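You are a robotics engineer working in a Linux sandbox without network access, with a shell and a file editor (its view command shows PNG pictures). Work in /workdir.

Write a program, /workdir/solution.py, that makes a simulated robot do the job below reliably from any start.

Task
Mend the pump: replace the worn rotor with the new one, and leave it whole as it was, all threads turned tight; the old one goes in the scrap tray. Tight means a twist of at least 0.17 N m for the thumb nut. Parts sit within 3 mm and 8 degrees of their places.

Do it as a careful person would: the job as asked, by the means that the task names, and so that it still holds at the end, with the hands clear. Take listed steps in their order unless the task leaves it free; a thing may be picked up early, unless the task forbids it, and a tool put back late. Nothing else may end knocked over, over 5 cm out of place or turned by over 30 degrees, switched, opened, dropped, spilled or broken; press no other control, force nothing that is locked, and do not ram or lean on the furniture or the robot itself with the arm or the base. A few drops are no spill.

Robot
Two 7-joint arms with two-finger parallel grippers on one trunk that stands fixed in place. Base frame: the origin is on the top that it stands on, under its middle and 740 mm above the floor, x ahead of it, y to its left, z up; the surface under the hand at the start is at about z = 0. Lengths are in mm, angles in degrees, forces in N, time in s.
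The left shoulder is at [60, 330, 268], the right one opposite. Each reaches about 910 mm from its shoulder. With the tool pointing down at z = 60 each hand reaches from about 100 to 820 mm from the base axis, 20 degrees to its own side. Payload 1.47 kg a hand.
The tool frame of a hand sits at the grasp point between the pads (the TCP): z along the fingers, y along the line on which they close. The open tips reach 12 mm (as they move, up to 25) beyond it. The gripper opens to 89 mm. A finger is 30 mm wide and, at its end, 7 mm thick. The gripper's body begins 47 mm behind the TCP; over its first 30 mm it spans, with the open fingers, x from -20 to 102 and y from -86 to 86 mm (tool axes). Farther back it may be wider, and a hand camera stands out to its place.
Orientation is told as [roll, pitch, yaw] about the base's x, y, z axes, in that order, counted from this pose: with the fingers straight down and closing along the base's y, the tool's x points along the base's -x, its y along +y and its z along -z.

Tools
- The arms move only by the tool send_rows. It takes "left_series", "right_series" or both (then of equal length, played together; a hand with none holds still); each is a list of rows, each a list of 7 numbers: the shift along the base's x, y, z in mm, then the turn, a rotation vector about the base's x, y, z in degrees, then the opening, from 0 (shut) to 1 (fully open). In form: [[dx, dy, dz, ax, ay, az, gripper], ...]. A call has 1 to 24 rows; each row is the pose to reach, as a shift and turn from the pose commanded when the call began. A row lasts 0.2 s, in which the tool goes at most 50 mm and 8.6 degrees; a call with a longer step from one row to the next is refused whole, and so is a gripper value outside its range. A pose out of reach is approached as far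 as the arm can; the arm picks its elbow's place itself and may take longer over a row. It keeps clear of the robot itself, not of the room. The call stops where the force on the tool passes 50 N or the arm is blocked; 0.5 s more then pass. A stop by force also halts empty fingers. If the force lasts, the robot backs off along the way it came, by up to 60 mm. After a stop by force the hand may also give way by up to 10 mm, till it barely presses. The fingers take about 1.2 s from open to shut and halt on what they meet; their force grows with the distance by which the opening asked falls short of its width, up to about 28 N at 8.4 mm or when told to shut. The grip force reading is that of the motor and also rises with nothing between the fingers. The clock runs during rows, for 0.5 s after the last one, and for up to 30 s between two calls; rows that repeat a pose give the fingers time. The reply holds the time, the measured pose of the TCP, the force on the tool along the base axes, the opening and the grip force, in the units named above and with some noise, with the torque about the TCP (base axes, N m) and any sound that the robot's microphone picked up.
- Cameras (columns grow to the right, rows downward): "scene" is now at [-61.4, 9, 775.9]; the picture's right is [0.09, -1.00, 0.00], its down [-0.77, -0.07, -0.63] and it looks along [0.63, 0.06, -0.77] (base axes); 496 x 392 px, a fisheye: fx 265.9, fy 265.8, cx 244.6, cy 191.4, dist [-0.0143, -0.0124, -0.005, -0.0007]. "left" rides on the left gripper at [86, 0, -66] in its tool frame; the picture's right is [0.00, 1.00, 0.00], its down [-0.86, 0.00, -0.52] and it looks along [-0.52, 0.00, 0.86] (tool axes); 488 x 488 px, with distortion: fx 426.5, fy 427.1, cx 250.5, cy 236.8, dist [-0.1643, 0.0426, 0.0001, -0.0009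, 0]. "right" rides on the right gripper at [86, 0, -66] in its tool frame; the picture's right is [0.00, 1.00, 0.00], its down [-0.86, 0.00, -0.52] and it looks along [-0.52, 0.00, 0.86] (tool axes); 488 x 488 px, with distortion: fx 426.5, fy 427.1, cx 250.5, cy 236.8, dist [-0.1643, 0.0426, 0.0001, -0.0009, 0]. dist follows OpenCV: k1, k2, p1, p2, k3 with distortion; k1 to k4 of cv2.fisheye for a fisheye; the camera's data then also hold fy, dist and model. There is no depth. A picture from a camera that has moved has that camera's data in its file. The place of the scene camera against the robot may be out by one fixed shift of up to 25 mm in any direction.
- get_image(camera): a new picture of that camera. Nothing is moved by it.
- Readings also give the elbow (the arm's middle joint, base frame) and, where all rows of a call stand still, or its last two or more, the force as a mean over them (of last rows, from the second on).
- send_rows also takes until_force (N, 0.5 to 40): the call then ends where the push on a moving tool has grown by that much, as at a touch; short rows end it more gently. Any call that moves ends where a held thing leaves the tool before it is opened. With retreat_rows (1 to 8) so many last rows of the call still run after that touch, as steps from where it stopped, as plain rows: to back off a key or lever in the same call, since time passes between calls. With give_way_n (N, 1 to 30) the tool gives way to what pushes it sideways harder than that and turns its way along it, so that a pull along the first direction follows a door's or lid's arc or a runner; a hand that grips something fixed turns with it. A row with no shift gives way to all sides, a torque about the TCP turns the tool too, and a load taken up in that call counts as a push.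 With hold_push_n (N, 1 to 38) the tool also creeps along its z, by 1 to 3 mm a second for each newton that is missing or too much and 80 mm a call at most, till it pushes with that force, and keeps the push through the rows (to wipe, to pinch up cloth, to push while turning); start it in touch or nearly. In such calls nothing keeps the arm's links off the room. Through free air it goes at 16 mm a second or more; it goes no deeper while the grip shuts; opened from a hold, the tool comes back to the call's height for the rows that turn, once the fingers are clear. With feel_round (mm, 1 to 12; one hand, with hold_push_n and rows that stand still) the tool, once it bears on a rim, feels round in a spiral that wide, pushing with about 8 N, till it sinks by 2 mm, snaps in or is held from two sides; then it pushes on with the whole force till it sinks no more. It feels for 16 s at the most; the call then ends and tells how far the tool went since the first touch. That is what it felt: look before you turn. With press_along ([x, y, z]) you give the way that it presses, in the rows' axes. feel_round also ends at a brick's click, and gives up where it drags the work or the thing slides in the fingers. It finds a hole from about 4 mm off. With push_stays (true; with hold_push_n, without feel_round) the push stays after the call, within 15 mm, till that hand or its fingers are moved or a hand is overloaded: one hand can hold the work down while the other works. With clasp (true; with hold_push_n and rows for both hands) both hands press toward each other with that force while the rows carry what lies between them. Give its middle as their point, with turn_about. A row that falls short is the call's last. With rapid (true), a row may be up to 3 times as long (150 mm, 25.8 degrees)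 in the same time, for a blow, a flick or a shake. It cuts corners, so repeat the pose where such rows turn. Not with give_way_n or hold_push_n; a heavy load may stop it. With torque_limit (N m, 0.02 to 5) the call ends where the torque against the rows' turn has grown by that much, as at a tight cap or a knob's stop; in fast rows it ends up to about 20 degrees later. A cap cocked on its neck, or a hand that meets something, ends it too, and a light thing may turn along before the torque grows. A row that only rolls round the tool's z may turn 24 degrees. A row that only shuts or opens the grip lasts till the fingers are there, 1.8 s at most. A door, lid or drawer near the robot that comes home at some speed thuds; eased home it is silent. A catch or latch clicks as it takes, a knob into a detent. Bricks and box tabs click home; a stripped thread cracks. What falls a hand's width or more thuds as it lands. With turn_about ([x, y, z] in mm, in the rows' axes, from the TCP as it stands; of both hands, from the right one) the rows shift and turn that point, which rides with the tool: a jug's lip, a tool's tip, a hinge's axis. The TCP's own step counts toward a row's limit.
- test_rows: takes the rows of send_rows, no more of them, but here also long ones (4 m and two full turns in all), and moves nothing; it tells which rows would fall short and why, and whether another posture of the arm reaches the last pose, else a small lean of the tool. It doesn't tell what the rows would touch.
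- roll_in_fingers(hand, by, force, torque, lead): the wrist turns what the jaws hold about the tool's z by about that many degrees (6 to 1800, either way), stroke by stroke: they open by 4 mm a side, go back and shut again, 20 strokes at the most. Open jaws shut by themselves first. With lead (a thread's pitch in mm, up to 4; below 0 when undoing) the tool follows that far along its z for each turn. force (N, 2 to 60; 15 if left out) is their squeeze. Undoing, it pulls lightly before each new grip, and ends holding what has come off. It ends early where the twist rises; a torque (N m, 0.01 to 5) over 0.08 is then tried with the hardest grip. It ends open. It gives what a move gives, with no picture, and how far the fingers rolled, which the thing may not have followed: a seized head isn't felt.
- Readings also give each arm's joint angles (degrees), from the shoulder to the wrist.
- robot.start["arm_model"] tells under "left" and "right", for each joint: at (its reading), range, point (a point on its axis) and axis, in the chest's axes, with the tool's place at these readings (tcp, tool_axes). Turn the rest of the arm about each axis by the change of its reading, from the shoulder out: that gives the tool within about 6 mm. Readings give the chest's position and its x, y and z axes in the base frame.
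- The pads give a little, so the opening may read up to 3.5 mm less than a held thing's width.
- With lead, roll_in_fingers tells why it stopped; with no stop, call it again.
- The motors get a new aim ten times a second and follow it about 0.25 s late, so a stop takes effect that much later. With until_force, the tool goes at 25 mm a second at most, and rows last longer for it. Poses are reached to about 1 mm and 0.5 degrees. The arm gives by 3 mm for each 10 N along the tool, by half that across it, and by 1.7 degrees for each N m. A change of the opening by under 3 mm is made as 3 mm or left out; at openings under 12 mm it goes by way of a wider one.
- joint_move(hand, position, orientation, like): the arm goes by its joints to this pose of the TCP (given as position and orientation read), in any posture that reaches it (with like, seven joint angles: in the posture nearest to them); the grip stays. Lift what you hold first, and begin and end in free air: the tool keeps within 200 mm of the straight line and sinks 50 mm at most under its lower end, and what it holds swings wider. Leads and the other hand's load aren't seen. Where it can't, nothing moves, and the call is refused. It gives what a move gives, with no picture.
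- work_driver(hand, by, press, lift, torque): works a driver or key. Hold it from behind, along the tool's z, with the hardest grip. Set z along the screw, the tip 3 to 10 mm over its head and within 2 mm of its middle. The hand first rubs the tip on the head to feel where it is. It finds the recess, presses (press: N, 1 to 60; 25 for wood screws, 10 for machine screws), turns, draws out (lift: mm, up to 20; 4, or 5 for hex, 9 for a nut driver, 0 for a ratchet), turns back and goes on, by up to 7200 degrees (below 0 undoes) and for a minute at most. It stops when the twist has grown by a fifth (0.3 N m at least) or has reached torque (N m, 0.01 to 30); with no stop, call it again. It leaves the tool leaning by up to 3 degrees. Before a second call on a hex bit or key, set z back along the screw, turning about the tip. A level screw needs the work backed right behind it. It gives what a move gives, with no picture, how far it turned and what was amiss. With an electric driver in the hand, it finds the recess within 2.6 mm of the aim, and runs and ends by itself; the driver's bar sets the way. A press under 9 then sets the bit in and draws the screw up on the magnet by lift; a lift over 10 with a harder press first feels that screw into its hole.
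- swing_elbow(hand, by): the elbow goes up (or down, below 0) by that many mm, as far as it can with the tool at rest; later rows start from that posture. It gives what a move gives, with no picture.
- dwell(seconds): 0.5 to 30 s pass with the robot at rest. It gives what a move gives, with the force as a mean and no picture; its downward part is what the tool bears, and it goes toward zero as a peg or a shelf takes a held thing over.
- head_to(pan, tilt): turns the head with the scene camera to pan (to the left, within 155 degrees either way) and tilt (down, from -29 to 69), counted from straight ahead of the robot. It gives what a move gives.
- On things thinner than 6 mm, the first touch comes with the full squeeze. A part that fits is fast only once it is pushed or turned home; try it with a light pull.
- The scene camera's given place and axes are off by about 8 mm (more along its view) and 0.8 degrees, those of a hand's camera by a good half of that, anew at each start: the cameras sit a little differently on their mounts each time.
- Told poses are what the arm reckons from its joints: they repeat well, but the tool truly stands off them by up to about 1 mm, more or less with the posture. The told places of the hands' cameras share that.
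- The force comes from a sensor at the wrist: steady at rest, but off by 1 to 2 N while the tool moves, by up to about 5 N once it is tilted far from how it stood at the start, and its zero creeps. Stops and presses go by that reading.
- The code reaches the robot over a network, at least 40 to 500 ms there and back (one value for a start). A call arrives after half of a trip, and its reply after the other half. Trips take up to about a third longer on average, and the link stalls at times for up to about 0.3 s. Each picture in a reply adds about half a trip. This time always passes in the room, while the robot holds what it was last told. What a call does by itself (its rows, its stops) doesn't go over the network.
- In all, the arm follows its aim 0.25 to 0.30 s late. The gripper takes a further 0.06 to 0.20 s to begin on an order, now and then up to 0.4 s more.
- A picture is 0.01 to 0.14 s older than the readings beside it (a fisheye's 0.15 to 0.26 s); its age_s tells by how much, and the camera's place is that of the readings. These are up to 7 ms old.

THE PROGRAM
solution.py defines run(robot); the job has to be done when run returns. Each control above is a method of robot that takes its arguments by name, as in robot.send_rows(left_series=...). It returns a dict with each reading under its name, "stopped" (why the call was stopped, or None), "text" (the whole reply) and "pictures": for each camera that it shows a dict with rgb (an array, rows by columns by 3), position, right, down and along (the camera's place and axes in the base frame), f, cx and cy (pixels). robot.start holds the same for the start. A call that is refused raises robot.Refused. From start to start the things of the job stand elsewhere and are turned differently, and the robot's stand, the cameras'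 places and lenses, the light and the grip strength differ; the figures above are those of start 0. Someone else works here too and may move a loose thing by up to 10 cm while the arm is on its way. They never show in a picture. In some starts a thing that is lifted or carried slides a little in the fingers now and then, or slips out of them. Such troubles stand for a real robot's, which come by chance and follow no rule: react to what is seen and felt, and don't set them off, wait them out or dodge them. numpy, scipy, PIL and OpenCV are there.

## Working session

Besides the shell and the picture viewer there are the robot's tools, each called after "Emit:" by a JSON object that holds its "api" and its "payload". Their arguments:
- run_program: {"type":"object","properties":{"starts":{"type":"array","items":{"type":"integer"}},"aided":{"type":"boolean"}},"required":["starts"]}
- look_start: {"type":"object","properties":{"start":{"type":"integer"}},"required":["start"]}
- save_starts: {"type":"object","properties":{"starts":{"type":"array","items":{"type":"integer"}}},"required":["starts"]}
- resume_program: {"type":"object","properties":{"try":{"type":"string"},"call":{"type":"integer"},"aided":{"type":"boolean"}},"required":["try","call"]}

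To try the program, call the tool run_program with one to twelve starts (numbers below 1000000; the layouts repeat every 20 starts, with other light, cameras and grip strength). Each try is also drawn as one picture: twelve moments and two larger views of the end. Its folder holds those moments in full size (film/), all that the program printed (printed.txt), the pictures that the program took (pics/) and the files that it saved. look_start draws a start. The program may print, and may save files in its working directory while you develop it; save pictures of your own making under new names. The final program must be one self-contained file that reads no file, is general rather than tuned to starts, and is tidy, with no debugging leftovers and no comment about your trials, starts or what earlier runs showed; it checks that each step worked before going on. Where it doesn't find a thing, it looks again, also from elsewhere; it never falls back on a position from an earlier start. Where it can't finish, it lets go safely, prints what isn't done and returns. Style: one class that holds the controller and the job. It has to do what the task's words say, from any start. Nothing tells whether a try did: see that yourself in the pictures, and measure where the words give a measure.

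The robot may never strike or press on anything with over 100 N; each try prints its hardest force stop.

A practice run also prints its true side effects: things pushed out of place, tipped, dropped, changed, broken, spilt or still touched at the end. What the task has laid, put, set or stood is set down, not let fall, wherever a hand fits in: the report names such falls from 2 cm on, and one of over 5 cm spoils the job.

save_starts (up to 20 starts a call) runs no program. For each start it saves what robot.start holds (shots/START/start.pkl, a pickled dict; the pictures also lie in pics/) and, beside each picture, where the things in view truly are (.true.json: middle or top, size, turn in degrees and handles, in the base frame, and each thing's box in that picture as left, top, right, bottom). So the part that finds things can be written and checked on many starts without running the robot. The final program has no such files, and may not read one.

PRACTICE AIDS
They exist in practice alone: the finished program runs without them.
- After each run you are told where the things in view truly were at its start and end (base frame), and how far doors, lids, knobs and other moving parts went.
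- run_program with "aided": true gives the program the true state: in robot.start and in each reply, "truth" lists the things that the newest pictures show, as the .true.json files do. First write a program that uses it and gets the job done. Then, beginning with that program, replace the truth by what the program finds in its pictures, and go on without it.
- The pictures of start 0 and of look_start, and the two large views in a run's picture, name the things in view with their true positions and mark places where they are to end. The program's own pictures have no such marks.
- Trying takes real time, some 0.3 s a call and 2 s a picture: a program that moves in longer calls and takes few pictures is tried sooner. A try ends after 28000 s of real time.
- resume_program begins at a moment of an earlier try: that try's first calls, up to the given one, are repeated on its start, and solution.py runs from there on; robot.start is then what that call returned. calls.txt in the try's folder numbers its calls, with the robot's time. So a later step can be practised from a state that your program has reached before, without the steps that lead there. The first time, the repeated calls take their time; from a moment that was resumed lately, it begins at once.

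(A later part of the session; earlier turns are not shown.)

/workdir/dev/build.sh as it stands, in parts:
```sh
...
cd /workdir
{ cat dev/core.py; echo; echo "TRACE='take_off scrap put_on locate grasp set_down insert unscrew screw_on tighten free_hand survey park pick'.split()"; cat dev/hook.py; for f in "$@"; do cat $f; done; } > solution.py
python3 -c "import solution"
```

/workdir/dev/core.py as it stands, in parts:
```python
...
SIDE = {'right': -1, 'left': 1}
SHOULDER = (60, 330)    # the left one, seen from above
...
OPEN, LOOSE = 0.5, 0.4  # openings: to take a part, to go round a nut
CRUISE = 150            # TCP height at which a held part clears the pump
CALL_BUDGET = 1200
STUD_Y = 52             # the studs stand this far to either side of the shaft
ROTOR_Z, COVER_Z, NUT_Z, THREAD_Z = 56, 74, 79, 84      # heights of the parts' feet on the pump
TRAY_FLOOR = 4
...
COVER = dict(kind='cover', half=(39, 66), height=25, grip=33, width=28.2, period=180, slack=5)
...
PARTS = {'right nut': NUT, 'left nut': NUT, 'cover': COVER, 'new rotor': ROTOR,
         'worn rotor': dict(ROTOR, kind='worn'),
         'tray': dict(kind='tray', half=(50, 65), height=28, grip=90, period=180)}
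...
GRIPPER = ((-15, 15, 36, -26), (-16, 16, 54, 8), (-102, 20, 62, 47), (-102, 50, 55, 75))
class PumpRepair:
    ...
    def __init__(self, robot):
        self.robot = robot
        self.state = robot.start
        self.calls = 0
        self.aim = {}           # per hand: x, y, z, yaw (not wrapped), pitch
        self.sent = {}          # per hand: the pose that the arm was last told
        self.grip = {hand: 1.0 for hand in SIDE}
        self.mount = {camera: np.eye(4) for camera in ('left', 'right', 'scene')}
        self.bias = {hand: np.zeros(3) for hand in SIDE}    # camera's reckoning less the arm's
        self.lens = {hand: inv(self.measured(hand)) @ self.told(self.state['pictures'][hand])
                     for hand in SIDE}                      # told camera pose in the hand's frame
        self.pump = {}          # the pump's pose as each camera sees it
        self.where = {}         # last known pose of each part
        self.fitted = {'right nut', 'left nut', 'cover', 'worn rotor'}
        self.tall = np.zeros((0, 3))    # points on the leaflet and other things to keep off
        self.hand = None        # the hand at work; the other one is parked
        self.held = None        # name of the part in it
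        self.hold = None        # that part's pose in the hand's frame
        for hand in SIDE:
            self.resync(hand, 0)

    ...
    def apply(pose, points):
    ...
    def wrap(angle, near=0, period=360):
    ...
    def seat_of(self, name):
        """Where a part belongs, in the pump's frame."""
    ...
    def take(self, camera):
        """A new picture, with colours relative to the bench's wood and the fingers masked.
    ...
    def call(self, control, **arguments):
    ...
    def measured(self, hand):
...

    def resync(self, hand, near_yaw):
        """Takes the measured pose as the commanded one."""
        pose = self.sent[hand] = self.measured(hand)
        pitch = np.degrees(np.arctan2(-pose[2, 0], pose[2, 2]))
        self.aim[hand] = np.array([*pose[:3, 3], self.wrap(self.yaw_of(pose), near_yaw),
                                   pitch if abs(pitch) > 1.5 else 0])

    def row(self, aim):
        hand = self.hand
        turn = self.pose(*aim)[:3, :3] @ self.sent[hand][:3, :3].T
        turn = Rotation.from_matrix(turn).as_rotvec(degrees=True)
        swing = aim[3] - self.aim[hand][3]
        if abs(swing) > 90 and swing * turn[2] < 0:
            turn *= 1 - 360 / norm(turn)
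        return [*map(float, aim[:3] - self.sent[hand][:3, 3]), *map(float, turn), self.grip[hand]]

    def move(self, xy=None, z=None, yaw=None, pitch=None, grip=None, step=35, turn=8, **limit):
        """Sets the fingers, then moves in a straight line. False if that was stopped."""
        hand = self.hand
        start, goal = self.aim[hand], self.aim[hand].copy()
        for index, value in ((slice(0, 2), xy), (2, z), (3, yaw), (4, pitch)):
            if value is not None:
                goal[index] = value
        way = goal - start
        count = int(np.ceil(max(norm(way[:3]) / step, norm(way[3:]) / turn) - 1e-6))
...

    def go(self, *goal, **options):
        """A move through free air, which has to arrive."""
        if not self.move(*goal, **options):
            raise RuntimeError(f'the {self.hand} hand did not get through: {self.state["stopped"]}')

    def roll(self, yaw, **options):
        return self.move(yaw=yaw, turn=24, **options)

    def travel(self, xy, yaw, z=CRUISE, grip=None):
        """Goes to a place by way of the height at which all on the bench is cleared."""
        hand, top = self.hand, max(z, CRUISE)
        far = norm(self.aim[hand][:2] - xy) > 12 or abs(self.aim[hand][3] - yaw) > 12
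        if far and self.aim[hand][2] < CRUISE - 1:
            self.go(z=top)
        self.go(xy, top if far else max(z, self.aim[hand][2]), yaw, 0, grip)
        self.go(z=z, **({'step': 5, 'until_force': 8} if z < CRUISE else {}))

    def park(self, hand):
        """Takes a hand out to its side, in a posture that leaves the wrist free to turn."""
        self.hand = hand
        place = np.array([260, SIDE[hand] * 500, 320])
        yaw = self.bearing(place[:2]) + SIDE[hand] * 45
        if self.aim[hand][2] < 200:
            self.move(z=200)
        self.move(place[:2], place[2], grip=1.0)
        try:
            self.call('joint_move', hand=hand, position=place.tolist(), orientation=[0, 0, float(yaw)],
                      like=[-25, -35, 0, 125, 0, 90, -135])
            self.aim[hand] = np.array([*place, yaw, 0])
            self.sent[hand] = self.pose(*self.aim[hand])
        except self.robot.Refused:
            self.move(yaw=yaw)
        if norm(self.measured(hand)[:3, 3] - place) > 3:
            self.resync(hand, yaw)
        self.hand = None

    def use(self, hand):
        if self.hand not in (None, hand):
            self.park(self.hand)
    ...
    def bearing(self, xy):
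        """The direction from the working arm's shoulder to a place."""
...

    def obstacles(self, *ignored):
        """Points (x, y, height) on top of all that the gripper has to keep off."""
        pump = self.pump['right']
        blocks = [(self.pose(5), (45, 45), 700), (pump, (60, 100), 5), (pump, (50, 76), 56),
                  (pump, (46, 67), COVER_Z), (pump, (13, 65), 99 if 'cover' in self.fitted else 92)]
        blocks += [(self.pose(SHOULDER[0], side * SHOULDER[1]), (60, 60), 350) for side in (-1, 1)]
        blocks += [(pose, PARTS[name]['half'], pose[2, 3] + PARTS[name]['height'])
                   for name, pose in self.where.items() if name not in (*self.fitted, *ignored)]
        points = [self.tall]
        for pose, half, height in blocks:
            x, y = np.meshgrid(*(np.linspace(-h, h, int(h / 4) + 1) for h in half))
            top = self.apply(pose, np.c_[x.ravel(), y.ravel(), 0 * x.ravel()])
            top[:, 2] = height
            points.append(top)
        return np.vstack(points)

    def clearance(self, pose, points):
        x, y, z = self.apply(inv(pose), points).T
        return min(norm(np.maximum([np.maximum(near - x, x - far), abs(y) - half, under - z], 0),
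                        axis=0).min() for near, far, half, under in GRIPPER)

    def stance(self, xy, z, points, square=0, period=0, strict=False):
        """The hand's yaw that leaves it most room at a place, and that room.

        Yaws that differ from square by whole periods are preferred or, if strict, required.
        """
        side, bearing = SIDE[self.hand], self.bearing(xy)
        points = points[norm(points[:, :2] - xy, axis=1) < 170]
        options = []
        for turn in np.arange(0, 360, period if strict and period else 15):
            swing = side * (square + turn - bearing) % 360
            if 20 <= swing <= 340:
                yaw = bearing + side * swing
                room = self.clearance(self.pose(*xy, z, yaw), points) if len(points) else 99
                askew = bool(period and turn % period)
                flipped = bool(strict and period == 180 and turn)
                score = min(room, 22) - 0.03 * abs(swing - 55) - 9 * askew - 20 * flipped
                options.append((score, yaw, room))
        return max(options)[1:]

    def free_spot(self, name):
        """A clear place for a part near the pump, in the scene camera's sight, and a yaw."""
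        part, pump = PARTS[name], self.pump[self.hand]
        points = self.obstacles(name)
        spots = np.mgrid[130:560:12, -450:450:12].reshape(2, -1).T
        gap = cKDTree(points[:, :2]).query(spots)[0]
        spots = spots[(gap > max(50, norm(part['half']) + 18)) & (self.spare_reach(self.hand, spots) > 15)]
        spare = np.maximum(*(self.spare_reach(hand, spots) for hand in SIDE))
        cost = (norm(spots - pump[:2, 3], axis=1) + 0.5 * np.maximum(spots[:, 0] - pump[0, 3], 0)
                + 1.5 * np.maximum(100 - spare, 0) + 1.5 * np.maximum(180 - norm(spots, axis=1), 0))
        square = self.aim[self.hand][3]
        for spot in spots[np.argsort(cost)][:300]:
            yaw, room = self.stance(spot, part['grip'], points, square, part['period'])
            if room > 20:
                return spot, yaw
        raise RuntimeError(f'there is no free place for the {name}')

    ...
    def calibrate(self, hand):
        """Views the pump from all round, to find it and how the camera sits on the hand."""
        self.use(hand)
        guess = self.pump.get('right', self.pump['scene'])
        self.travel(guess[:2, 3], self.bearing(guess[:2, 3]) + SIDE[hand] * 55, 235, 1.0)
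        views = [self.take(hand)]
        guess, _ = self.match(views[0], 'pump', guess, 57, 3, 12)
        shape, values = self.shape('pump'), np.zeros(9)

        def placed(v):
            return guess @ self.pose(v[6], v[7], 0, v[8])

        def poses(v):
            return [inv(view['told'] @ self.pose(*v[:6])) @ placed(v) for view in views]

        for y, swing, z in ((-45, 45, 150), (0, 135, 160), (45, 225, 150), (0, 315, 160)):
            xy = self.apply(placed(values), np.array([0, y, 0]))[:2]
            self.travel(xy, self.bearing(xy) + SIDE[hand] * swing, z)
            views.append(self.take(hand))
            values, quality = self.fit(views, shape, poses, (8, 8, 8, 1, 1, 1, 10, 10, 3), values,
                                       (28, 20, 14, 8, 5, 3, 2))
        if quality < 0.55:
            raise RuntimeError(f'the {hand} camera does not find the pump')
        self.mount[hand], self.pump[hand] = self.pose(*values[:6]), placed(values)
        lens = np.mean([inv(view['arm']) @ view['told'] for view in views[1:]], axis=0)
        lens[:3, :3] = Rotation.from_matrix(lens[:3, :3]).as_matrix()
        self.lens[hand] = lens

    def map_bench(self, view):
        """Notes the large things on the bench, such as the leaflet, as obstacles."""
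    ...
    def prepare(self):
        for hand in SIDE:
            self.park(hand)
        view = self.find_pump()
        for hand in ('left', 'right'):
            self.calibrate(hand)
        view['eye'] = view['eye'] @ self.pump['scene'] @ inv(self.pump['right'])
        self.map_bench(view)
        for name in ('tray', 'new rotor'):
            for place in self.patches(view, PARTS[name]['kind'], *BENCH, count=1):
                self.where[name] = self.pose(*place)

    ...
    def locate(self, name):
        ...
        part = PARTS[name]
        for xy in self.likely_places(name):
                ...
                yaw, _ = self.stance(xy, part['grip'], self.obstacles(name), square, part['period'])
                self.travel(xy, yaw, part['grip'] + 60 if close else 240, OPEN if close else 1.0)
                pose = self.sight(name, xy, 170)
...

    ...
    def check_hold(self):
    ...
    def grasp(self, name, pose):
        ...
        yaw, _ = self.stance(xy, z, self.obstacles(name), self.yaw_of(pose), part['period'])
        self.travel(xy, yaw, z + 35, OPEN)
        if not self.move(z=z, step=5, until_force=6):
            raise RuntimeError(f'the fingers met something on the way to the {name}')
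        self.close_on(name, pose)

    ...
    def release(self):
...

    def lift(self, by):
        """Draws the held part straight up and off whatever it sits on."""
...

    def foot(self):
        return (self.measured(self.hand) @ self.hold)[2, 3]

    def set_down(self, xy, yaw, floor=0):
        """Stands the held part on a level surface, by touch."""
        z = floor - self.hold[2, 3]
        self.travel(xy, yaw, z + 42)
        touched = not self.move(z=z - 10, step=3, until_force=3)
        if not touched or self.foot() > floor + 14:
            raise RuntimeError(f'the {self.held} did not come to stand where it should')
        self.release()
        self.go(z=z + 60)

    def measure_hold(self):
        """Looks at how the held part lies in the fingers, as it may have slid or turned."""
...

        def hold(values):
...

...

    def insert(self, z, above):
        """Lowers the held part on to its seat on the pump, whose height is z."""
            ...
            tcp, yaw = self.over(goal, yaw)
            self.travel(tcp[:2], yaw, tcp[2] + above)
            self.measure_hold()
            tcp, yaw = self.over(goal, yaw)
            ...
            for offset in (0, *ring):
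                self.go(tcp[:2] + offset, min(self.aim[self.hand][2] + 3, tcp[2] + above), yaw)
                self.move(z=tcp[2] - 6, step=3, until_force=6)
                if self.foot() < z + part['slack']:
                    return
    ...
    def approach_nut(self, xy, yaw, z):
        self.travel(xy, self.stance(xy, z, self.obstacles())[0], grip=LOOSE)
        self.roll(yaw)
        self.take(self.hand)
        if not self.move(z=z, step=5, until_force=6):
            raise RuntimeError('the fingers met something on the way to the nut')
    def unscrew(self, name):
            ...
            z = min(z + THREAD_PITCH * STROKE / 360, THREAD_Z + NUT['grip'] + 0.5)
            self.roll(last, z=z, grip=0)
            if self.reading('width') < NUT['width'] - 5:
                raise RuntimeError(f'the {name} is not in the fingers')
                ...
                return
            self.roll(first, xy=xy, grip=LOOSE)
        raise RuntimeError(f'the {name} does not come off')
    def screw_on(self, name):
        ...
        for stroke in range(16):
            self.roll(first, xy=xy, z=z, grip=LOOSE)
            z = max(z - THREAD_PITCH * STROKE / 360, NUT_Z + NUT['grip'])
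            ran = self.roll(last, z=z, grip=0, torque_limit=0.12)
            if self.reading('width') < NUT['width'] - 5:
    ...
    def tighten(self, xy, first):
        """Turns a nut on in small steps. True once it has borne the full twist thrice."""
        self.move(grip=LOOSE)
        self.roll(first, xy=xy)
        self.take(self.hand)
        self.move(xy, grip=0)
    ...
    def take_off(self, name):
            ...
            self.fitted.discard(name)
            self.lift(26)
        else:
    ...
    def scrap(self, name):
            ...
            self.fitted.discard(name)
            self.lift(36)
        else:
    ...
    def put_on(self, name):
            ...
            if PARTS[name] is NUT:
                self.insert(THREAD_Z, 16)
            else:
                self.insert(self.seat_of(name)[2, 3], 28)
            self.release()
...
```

View /workdir/dev/a.png

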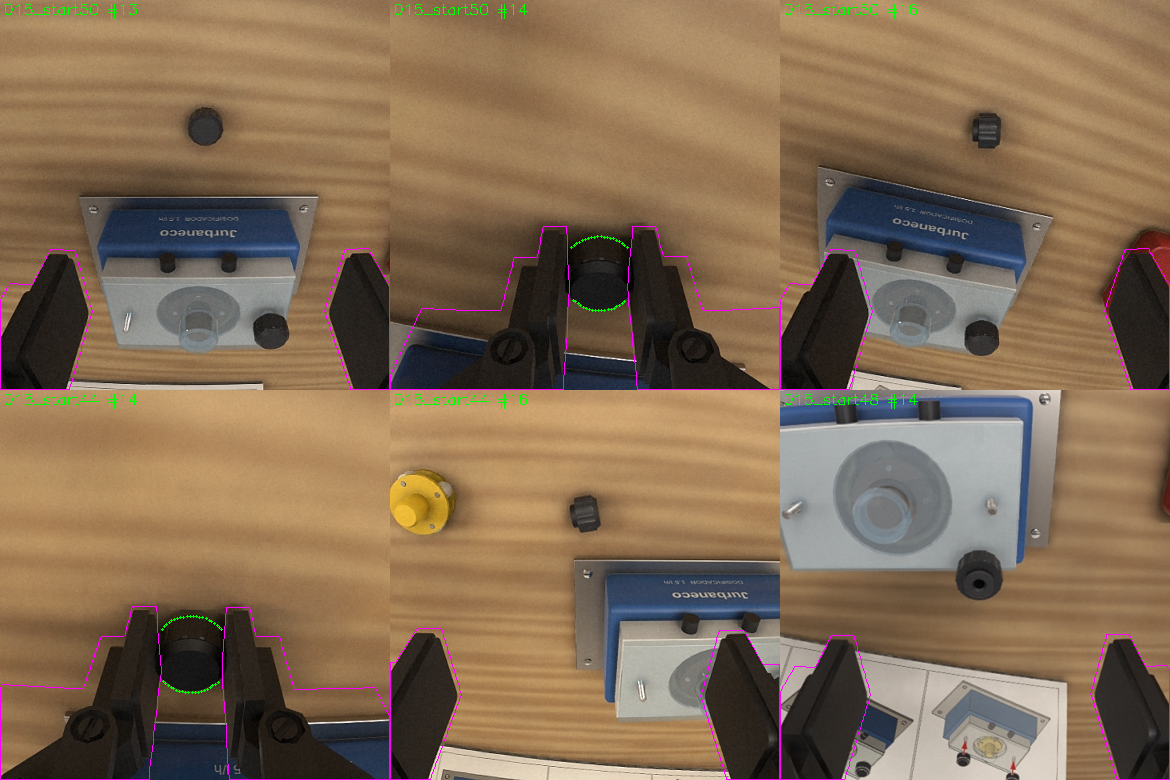

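```bash
cd /workdir; python3 - <<'E'
s=open('dev/core.py').read()
def rep(a,b):
    global s
    assert s.count(a)==1,(s.count(a),a)
    s=s.replace(a,b)
def between(a,b,new):
    global s
    i=s.index(a); j=s.index(b,i)
    s=s[:i]+new+s[j:]
rep("CRUISE = 150            # TCP height at which a held part clears the pump",
    "CRUISE = 150            # TCP height at which an empty hand travels\nLOW = 42                # height at which a held part is carried over the bench")
rep("x, y, z, yaw (not wrapped), pitch","x, y, z, yaw (not wrapped), pitch, roll")
between("    def resync(self","    def row(self",'''    def resync(self, hand, near_yaw):
        """Takes the measured pose as the commanded one."""
        pose = self.sent[hand] = self.measured(hand)
        roll, pitch, yaw = self.state[hand + '_orientation']
        self.aim[hand] = np.array([*pose[:3, 3], self.wrap(yaw, near_yaw),
                                   *(lean if abs(lean) > 1.5 else 0 for lean in (pitch, roll))])

''')
between("    def move(self","    def park(self",'''    def follow(self, corners, grip=None, step=35, turn=8, **limit):
        """Sets the fingers, then moves through some aims. False if that was stopped."""
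        hand, rows, path = self.hand, [], []
        if grip not in (None, self.grip[hand]):
            self.grip[hand] = grip
            rows.append([0, 0, 0, 0, 0, 0, grip])
        for start, end in zip([self.aim[hand], *corners], corners):
            way = end - start
            rolls = abs(way[3]) > 8 and norm(way[[0, 1, 2, 4, 5]]) < 1 and norm(end[4:]) == 0
            count = np.ceil(max(norm(way[:3]) / step, norm(way[3:]) / (23.9 if rolls else turn)) - 1e-6)
            if count:
                path += list(np.linspace(start, end, int(count) + 1)[0 if path or rolls else 1:])
        while rows or path:
            leg, path = [self.aim[hand], *path[:23]], path[23:]
            rows += [self.row(aim) for aim in leg[1:]]
            stopped = self.call('send_rows', **{hand + '_series': rows}, **limit)['stopped']
            rows, way = [], leg[-1] - leg[0]
            reached = self.measured(hand)[:3, 3] - leg[0][:3]
            if stopped and 'until_force' in limit and "row's line" in stopped:
                self.aim[hand] = leg[0] + way * (reached @ way[:3]) / (way[:3] @ way[:3])
                self.sent[hand] = self.pose(*self.aim[hand])
            elif stopped or norm(reached - way[:3]) > 5:
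                self.resync(hand, (leg[0][3] + leg[-1][3]) / 2)
                stopped = True
            elif len(leg) > 1:
                self.aim[hand], self.sent[hand] = leg[-1], self.pose(*leg[-1])
            self.check_hold()
            if stopped:
                return False
        return True

    def move(self, xy=None, z=None, yaw=None, **options):
        """Moves in a straight line. False if that was stopped."""
        goal = self.aim[self.hand].copy()
        for index, value in ((slice(0, 2), xy), (2, z), (3, yaw)):
            if value is not None:
                goal[index] = value
        return self.follow([goal], **options)

    def lower(self, z, force=6, step=5):
        """Goes down to a height. False if something was touched on the way."""
        return self.move(z=z, step=step, until_force=force)

    def route(self, goal):
        """Corners of a path that ends over the goal; it rises only where things are in the way."""
        start, points = self.aim[self.hand], self.obstacles(self.held)
        leans = norm(start[4:]) + norm(goal[4:]) > 0
        low = CRUISE + 30 if leans else LOW - self.hold[2, 3] if self.held else CRUISE
        bend = np.r_[start[:3], goal[3:]] if self.held and start[2] < goal[2] else np.r_[goal[:3], start[3:]]
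        stations = [start, bend, goal] if self.held else [start, goal]
        line = np.vstack([np.linspace(a, b, 2 + int(max(norm((b - a)[:2]), abs(b - a)[3]) / 8))
                          for a, b in zip(stations, stations[1:])])
        needs = np.array([self.headroom(aim, points) for aim in line])
        line[:, 2] = low = low if self.held else max(low, goal[2])
        turning = [np.flatnonzero((line[:, [0, 1, 3]] == aim[[0, 1, 3]]).all(1))[0] for aim in stations]
        blocked = np.flatnonzero(needs > low)
        if not len(blocked):
            return list(line[turning])
        first, last = max(blocked[0] - 1, 0), min(blocked[-1] + 1, len(line) - 1)
        high = line + [0, 0, needs.max() - low, 0, 0, 0]
        return [*(line[i] for i in (*(i for i in turning if i < first), first) if needs[first] <= low),
                *(high[i] for i in (first, *(i for i in turning if first < i < last), last)),
                *(line[i] for i in (last, *(i for i in turning if i > last)) if needs[last] <= low)]

    def travel(self, xy, yaw, z=None, grip=None, pitch=0):
        """Goes over a place through free air and then, if it is given, to a height."""
        goal = np.array([*xy, self.aim[self.hand][2] if z is None else z, yaw, pitch, 0])
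        if not self.follow(self.route(goal), grip):
            raise RuntimeError(f'the {self.hand} hand did not get through')

''')
open('dev/core.py','w').write(s)
E
```

```text
(no output)
```

```bash
cd /workdir; python3 - <<'E'
s=open('dev/core.py').read()
def rep(a,b):
    global s
    assert s.count(a)==1,(s.count(a),a)
    s=s.replace(a,b)
def between(a,b,new):
    global s
    i=s.index(a); j=s.index(b,i)
    s=s[:i]+new+s[j:]
between("    def route(self","    def park(self",'''    def go(self, *goal, **options):
        """A straight move through free air, which has to arrive."""
        if not self.move(*goal, **options):
            raise RuntimeError(f'the {self.hand} hand did not get through')

    def route(self, start, end):
        """Corners of a path that is straight from above, and rises where things are in the way."""
        line = np.linspace(start, end, 2 + int(abs(end - start)[[0, 1, 3]].max() / 8))
        if line[:, 4:].any():
            line[:, 2] = np.maximum(line[:, 2], CRUISE + 30)
        else:
            line[:, 2] = LOW - self.hold[2, 3] if self.held else np.maximum(line[:, 2], CRUISE)
        points = self.obstacles(self.held)
        needs = np.array([self.headroom(aim, points) for aim in line])
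        blocked = np.flatnonzero(needs > line[:, 2])
        if not len(blocked):
            return [line[0], line[-1]]
        first, last, high = blocked[0] - 1, blocked[-1] + 1, line.copy()
        high[:, 2] = needs.max()
        return [*((line[0], line[first], high[first]) if first >= 0 else high[:1]),
                *((high[last], line[last], line[-1]) if last < len(line) else high[-1:])]

    def travel(self, xy, yaw, z=0, grip=None, pitch=0):
        """Goes over a place, to the height given or the least one that is safe on the way.

        A held part is turned where it is low over the bench.
        """
        start, end = self.aim[self.hand], np.array([*xy, z, yaw, pitch, 0])
        stations = [start, end]
        if self.held and abs(yaw - start[3]) > 30:
            veer = self.bearing(xy) - self.bearing(start[:2])
            stations.insert(1, np.r_[start[:3], yaw - veer, start[4:]] if self.foot() < LOW + 5
                            else np.r_[end[:3], start[3] + veer, start[4:]])
        corners = [aim for leg in zip(stations, stations[1:]) for aim in self.route(*leg)]
        if not self.follow(corners, grip):
            raise RuntimeError(f'the {self.hand} hand did not get through')

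''')
rep("self.aim[hand] = np.array([*place, yaw, 0])","self.aim[hand] = np.array([*place, yaw, 0, 0])")
rep('''        if self.aim[hand][2] < 200:
            self.move(z=200)
        self.move(place[:2], place[2], grip=1.0)
''','''        self.move(z=max(200, self.aim[hand][2]))
        self.follow([np.r_[place, self.aim[hand][3], 0, 0]], grip=1.0)
''')
between("    def obstacles(self","    def stance(self",'''    def obstacles(self, *ignored):
        """Points on all that the gripper and what it holds have to keep off."""
        pump = self.pump['right']
        blocks = [(self.pose(5), (45, 45), 700), (pump, (60, 100), 5), (pump, (50, 76), 56),
                  (pump, (46, 67), COVER_Z), (pump, (4, STUD_Y + 4), STUD_TOP)]
        blocks += [(self.pose(SHOULDER[0], side * SHOULDER[1]), (60, 60), 350) for side in (-1, 1)]
        for name, pose in self.where.items():
            if name == 'cover' and name not in ignored:
                blocks += [(pose, COVER['half'], 5), (pose, (14, 14), COVER['height'])]
            elif name not in ignored:
                blocks.append((pose, PARTS[name]['half'], PARTS[name]['height']))
        points = [self.tall]
        for pose, half, height in blocks:
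            grid = np.meshgrid(*(np.linspace(-h, h, int(h / 4) + 1) for h in half),
                               np.linspace(0, height, 4))
            points.append(self.apply(pose, np.reshape(grid, (3, -1)).T))
        return np.vstack(points)

    def clearance(self, pose, points):
        """The least distance between the gripper at a pose and some points."""
        x, y, z = self.apply(inv(pose), points).T
        return min(norm(np.maximum([np.maximum(near - x, x - far), abs(y) - half, under - z], 0),
                        axis=0).min() for near, far, half, under in GRIPPER)

    def headroom(self, aim, points):
        """The least TCP height at which the upright gripper and its load pass over some points."""
        x, y, z = self.apply(inv(self.pose(*aim[:2], 0, aim[3])), points).T
        boxes = [(*box, 8) for box in GRIPPER]
        if self.held:
            half_x, half_y = abs(self.hold[:2, :2]) @ PARTS[self.held]['half']
            boxes.append((-half_x, half_x, half_y, self.hold[2, 3], 20))
        return 7 + max(z[(x > near - gap) & (x < far + gap) & (abs(y) < half + gap)].max(initial=0)
                       - under for near, far, half, under, gap in boxes)

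''')
rep("ROTOR_Z, COVER_Z, NUT_Z, THREAD_Z = 56, 74, 79, 84      # heights of the parts' feet on the pump",
    "STUD_TOP = 92\nROTOR_Z, COVER_Z, NUT_Z, THREAD_Z = 56, 74, 79, 84      # heights of the parts' feet on the pump")
rep("cost = (norm(spots - pump[:2, 3], axis=1) + 0.5","cost = (norm(spots - self.aim[self.hand][:2], axis=1) + 0.5")
rep("        self.map_bench(view)\n","        self.map_bench(view)\n        self.where = {name: self.pump['right'] @ self.seat_of(name) for name in self.fitted}\n")
rep("        self.travel(guess[:2, 3], self.bearing(guess[:2, 3]) + SIDE[hand] * 55, 235, 1.0)",
    "        self.go(guess[:2, 3], 235, self.bearing(guess[:2, 3]) + SIDE[hand] * 55)")
rep("            self.travel(xy, self.bearing(xy) + SIDE[hand] * swing, z)","            self.go(xy, z, self.bearing(xy) + SIDE[hand] * swing)")
rep("self.travel(xy, yaw, part['grip'] + 60 if close else 240, OPEN if close else 1.0)","self.travel(xy, yaw, CRUISE if close else 250, OPEN if close else 1.0)")
rep('''        self.travel(xy, yaw, z + 35, OPEN)
        if not self.move(z=z, step=5, until_force=6):
''','''        self.travel(xy, yaw, grip=OPEN)
        if not self.lower(z):
''')
between("    def lift(self","    def foot(self",'''    def lift(self):
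        """Draws the held part straight up and off whatever it sits on."""
        z = self.headroom(self.aim[self.hand], self.obstacles(self.held))
        if not self.move(z=max(z, self.aim[self.hand][2] + 5), step=5, until_force=15):
            raise RuntimeError(f'the {self.held} does not come free')

''')
between("    def set_down(self","    def measure_hold(self",'''    def set_down(self, xy, yaw, floor=0):
        """Stands the held part on a level surface, by touch."""
        z = floor - self.hold[2, 3]
        self.travel(xy, yaw)
        if not self.lower(z + 8) or self.lower(z - 10, 3, 3):
            raise RuntimeError(f'the {self.held} did not come to stand where it should')
        self.release()
        self.go(z=CRUISE)

''')
rep("    def insert(self, z, above):","    def insert(self, z):")
rep("            self.travel(tcp[:2], yaw, tcp[2] + above)\n","            self.travel(tcp[:2], yaw)\n            above = self.aim[self.hand][2]\n")
rep('''                self.go(tcp[:2] + offset, min(self.aim[self.hand][2] + 3, tcp[2] + above), yaw)
                self.move(z=tcp[2] - 6, step=3, until_force=6)
''','''                self.go(tcp[:2] + offset, min(self.aim[self.hand][2] + 3, above), yaw)
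                self.lower(tcp[2] - 6, step=3)
''')
rep("self.insert(THREAD_Z, 16)","self.insert(THREAD_Z)")
rep("self.insert(self.seat_of(name)[2, 3], 28)","self.insert(self.seat_of(name)[2, 3])")
rep("self.lift(26)","self.lift()"); rep("self.lift(36)","self.lift()")
rep("        self.roll(yaw)\n        self.take(self.hand)\n        if not self.move(z=z, step=5, until_force=6):","        self.move(yaw=yaw)\n        self.take(self.hand)\n        if not self.lower(z):")
rep("self.roll(last, z=z, grip=0)\n","self.move(z=z, yaw=last, grip=0)\n")
rep("self.roll(first, xy=xy, grip=LOOSE)","self.move(xy, yaw=first, grip=LOOSE)")
rep("self.roll(first, xy=xy, z=z, grip=LOOSE)","self.move(xy, z, first, grip=LOOSE)")
rep("ran = self.roll(last, z=z, grip=0, torque_limit=0.12)","ran = self.move(z=z, yaw=last, grip=0, torque_limit=0.12)")
rep("        self.move(grip=LOOSE)\n        self.roll(first, xy=xy)\n","        self.move(xy, yaw=first, grip=LOOSE)\n")
rep("rolls = abs(way[3]) > 8 and norm(way[[0, 1, 2, 4, 5]]) < 1 and norm(end[4:]) == 0","rolls = abs(way[3]) > 8 + 24 * norm(way[:3]) and not start[4:].any() and not end[4:].any()")
open('dev/core.py','w').write(s)
E
grep -n "roll(" dev/core.py; sed -n '/def unscrew/,/def tighten/p' dev/core.py
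```

```text
253:            sides = np.roll(flat[order], -1, axis=0) - flat[order]
264:            edge = (np.roll(corners, -1, axis=0) - corners)[side]
    def unscrew(self, name):
        seat = self.pump[self.hand] @ self.seat_of(name)
        xy, z = seat[:2, 3], NUT_Z + NUT['grip']
        first, last = self.stroke_ends(xy)
        self.approach_nut(xy, first, z)
        for stroke in range(16):
            z = min(z + THREAD_PITCH * STROKE / 360, THREAD_Z + NUT['grip'] + 0.5)
            self.move(z=z, yaw=last, grip=0)
            if self.reading('width') < NUT['width'] - 5:
                raise RuntimeError(f'the {name} is not in the fingers')
            if z > THREAD_Z + NUT['grip'] and not self.is_caught():
                self.held, self.hold = name, self.pose(z=-NUT['grip'])
                return
            self.move(xy, yaw=first, grip=LOOSE)
        raise RuntimeError(f'the {name} does not come off')

    def screw_on(self, name):
        """Runs a nut that sits on its stud down the thread, and tightens it."""
        xy = (self.pump[self.hand] @ self.seat_of(name))[:2, 3]
        z = THREAD_Z + NUT['grip']
        last, first = self.stroke_ends(xy)
        if norm(self.aim[self.hand][:3] - [*xy, z]) > 6:
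            self.approach_nut(xy, first, z)
        for stroke in range(16):
            self.move(xy, z, first, grip=LOOSE)
            z = max(z - THREAD_PITCH * STROKE / 360, NUT_Z + NUT['grip'])
            ran = self.move(z=z, yaw=last, grip=0, torque_limit=0.12)
            if self.reading('width') < NUT['width'] - 5:
                self.fitted.discard(name)
                raise RuntimeError(f'the {name} is not on its stud')
            if not ran and self.tighten(xy, first):
                return
        raise RuntimeError(f'the {name} does not come tight')

    def tighten(self, xy, first):
```

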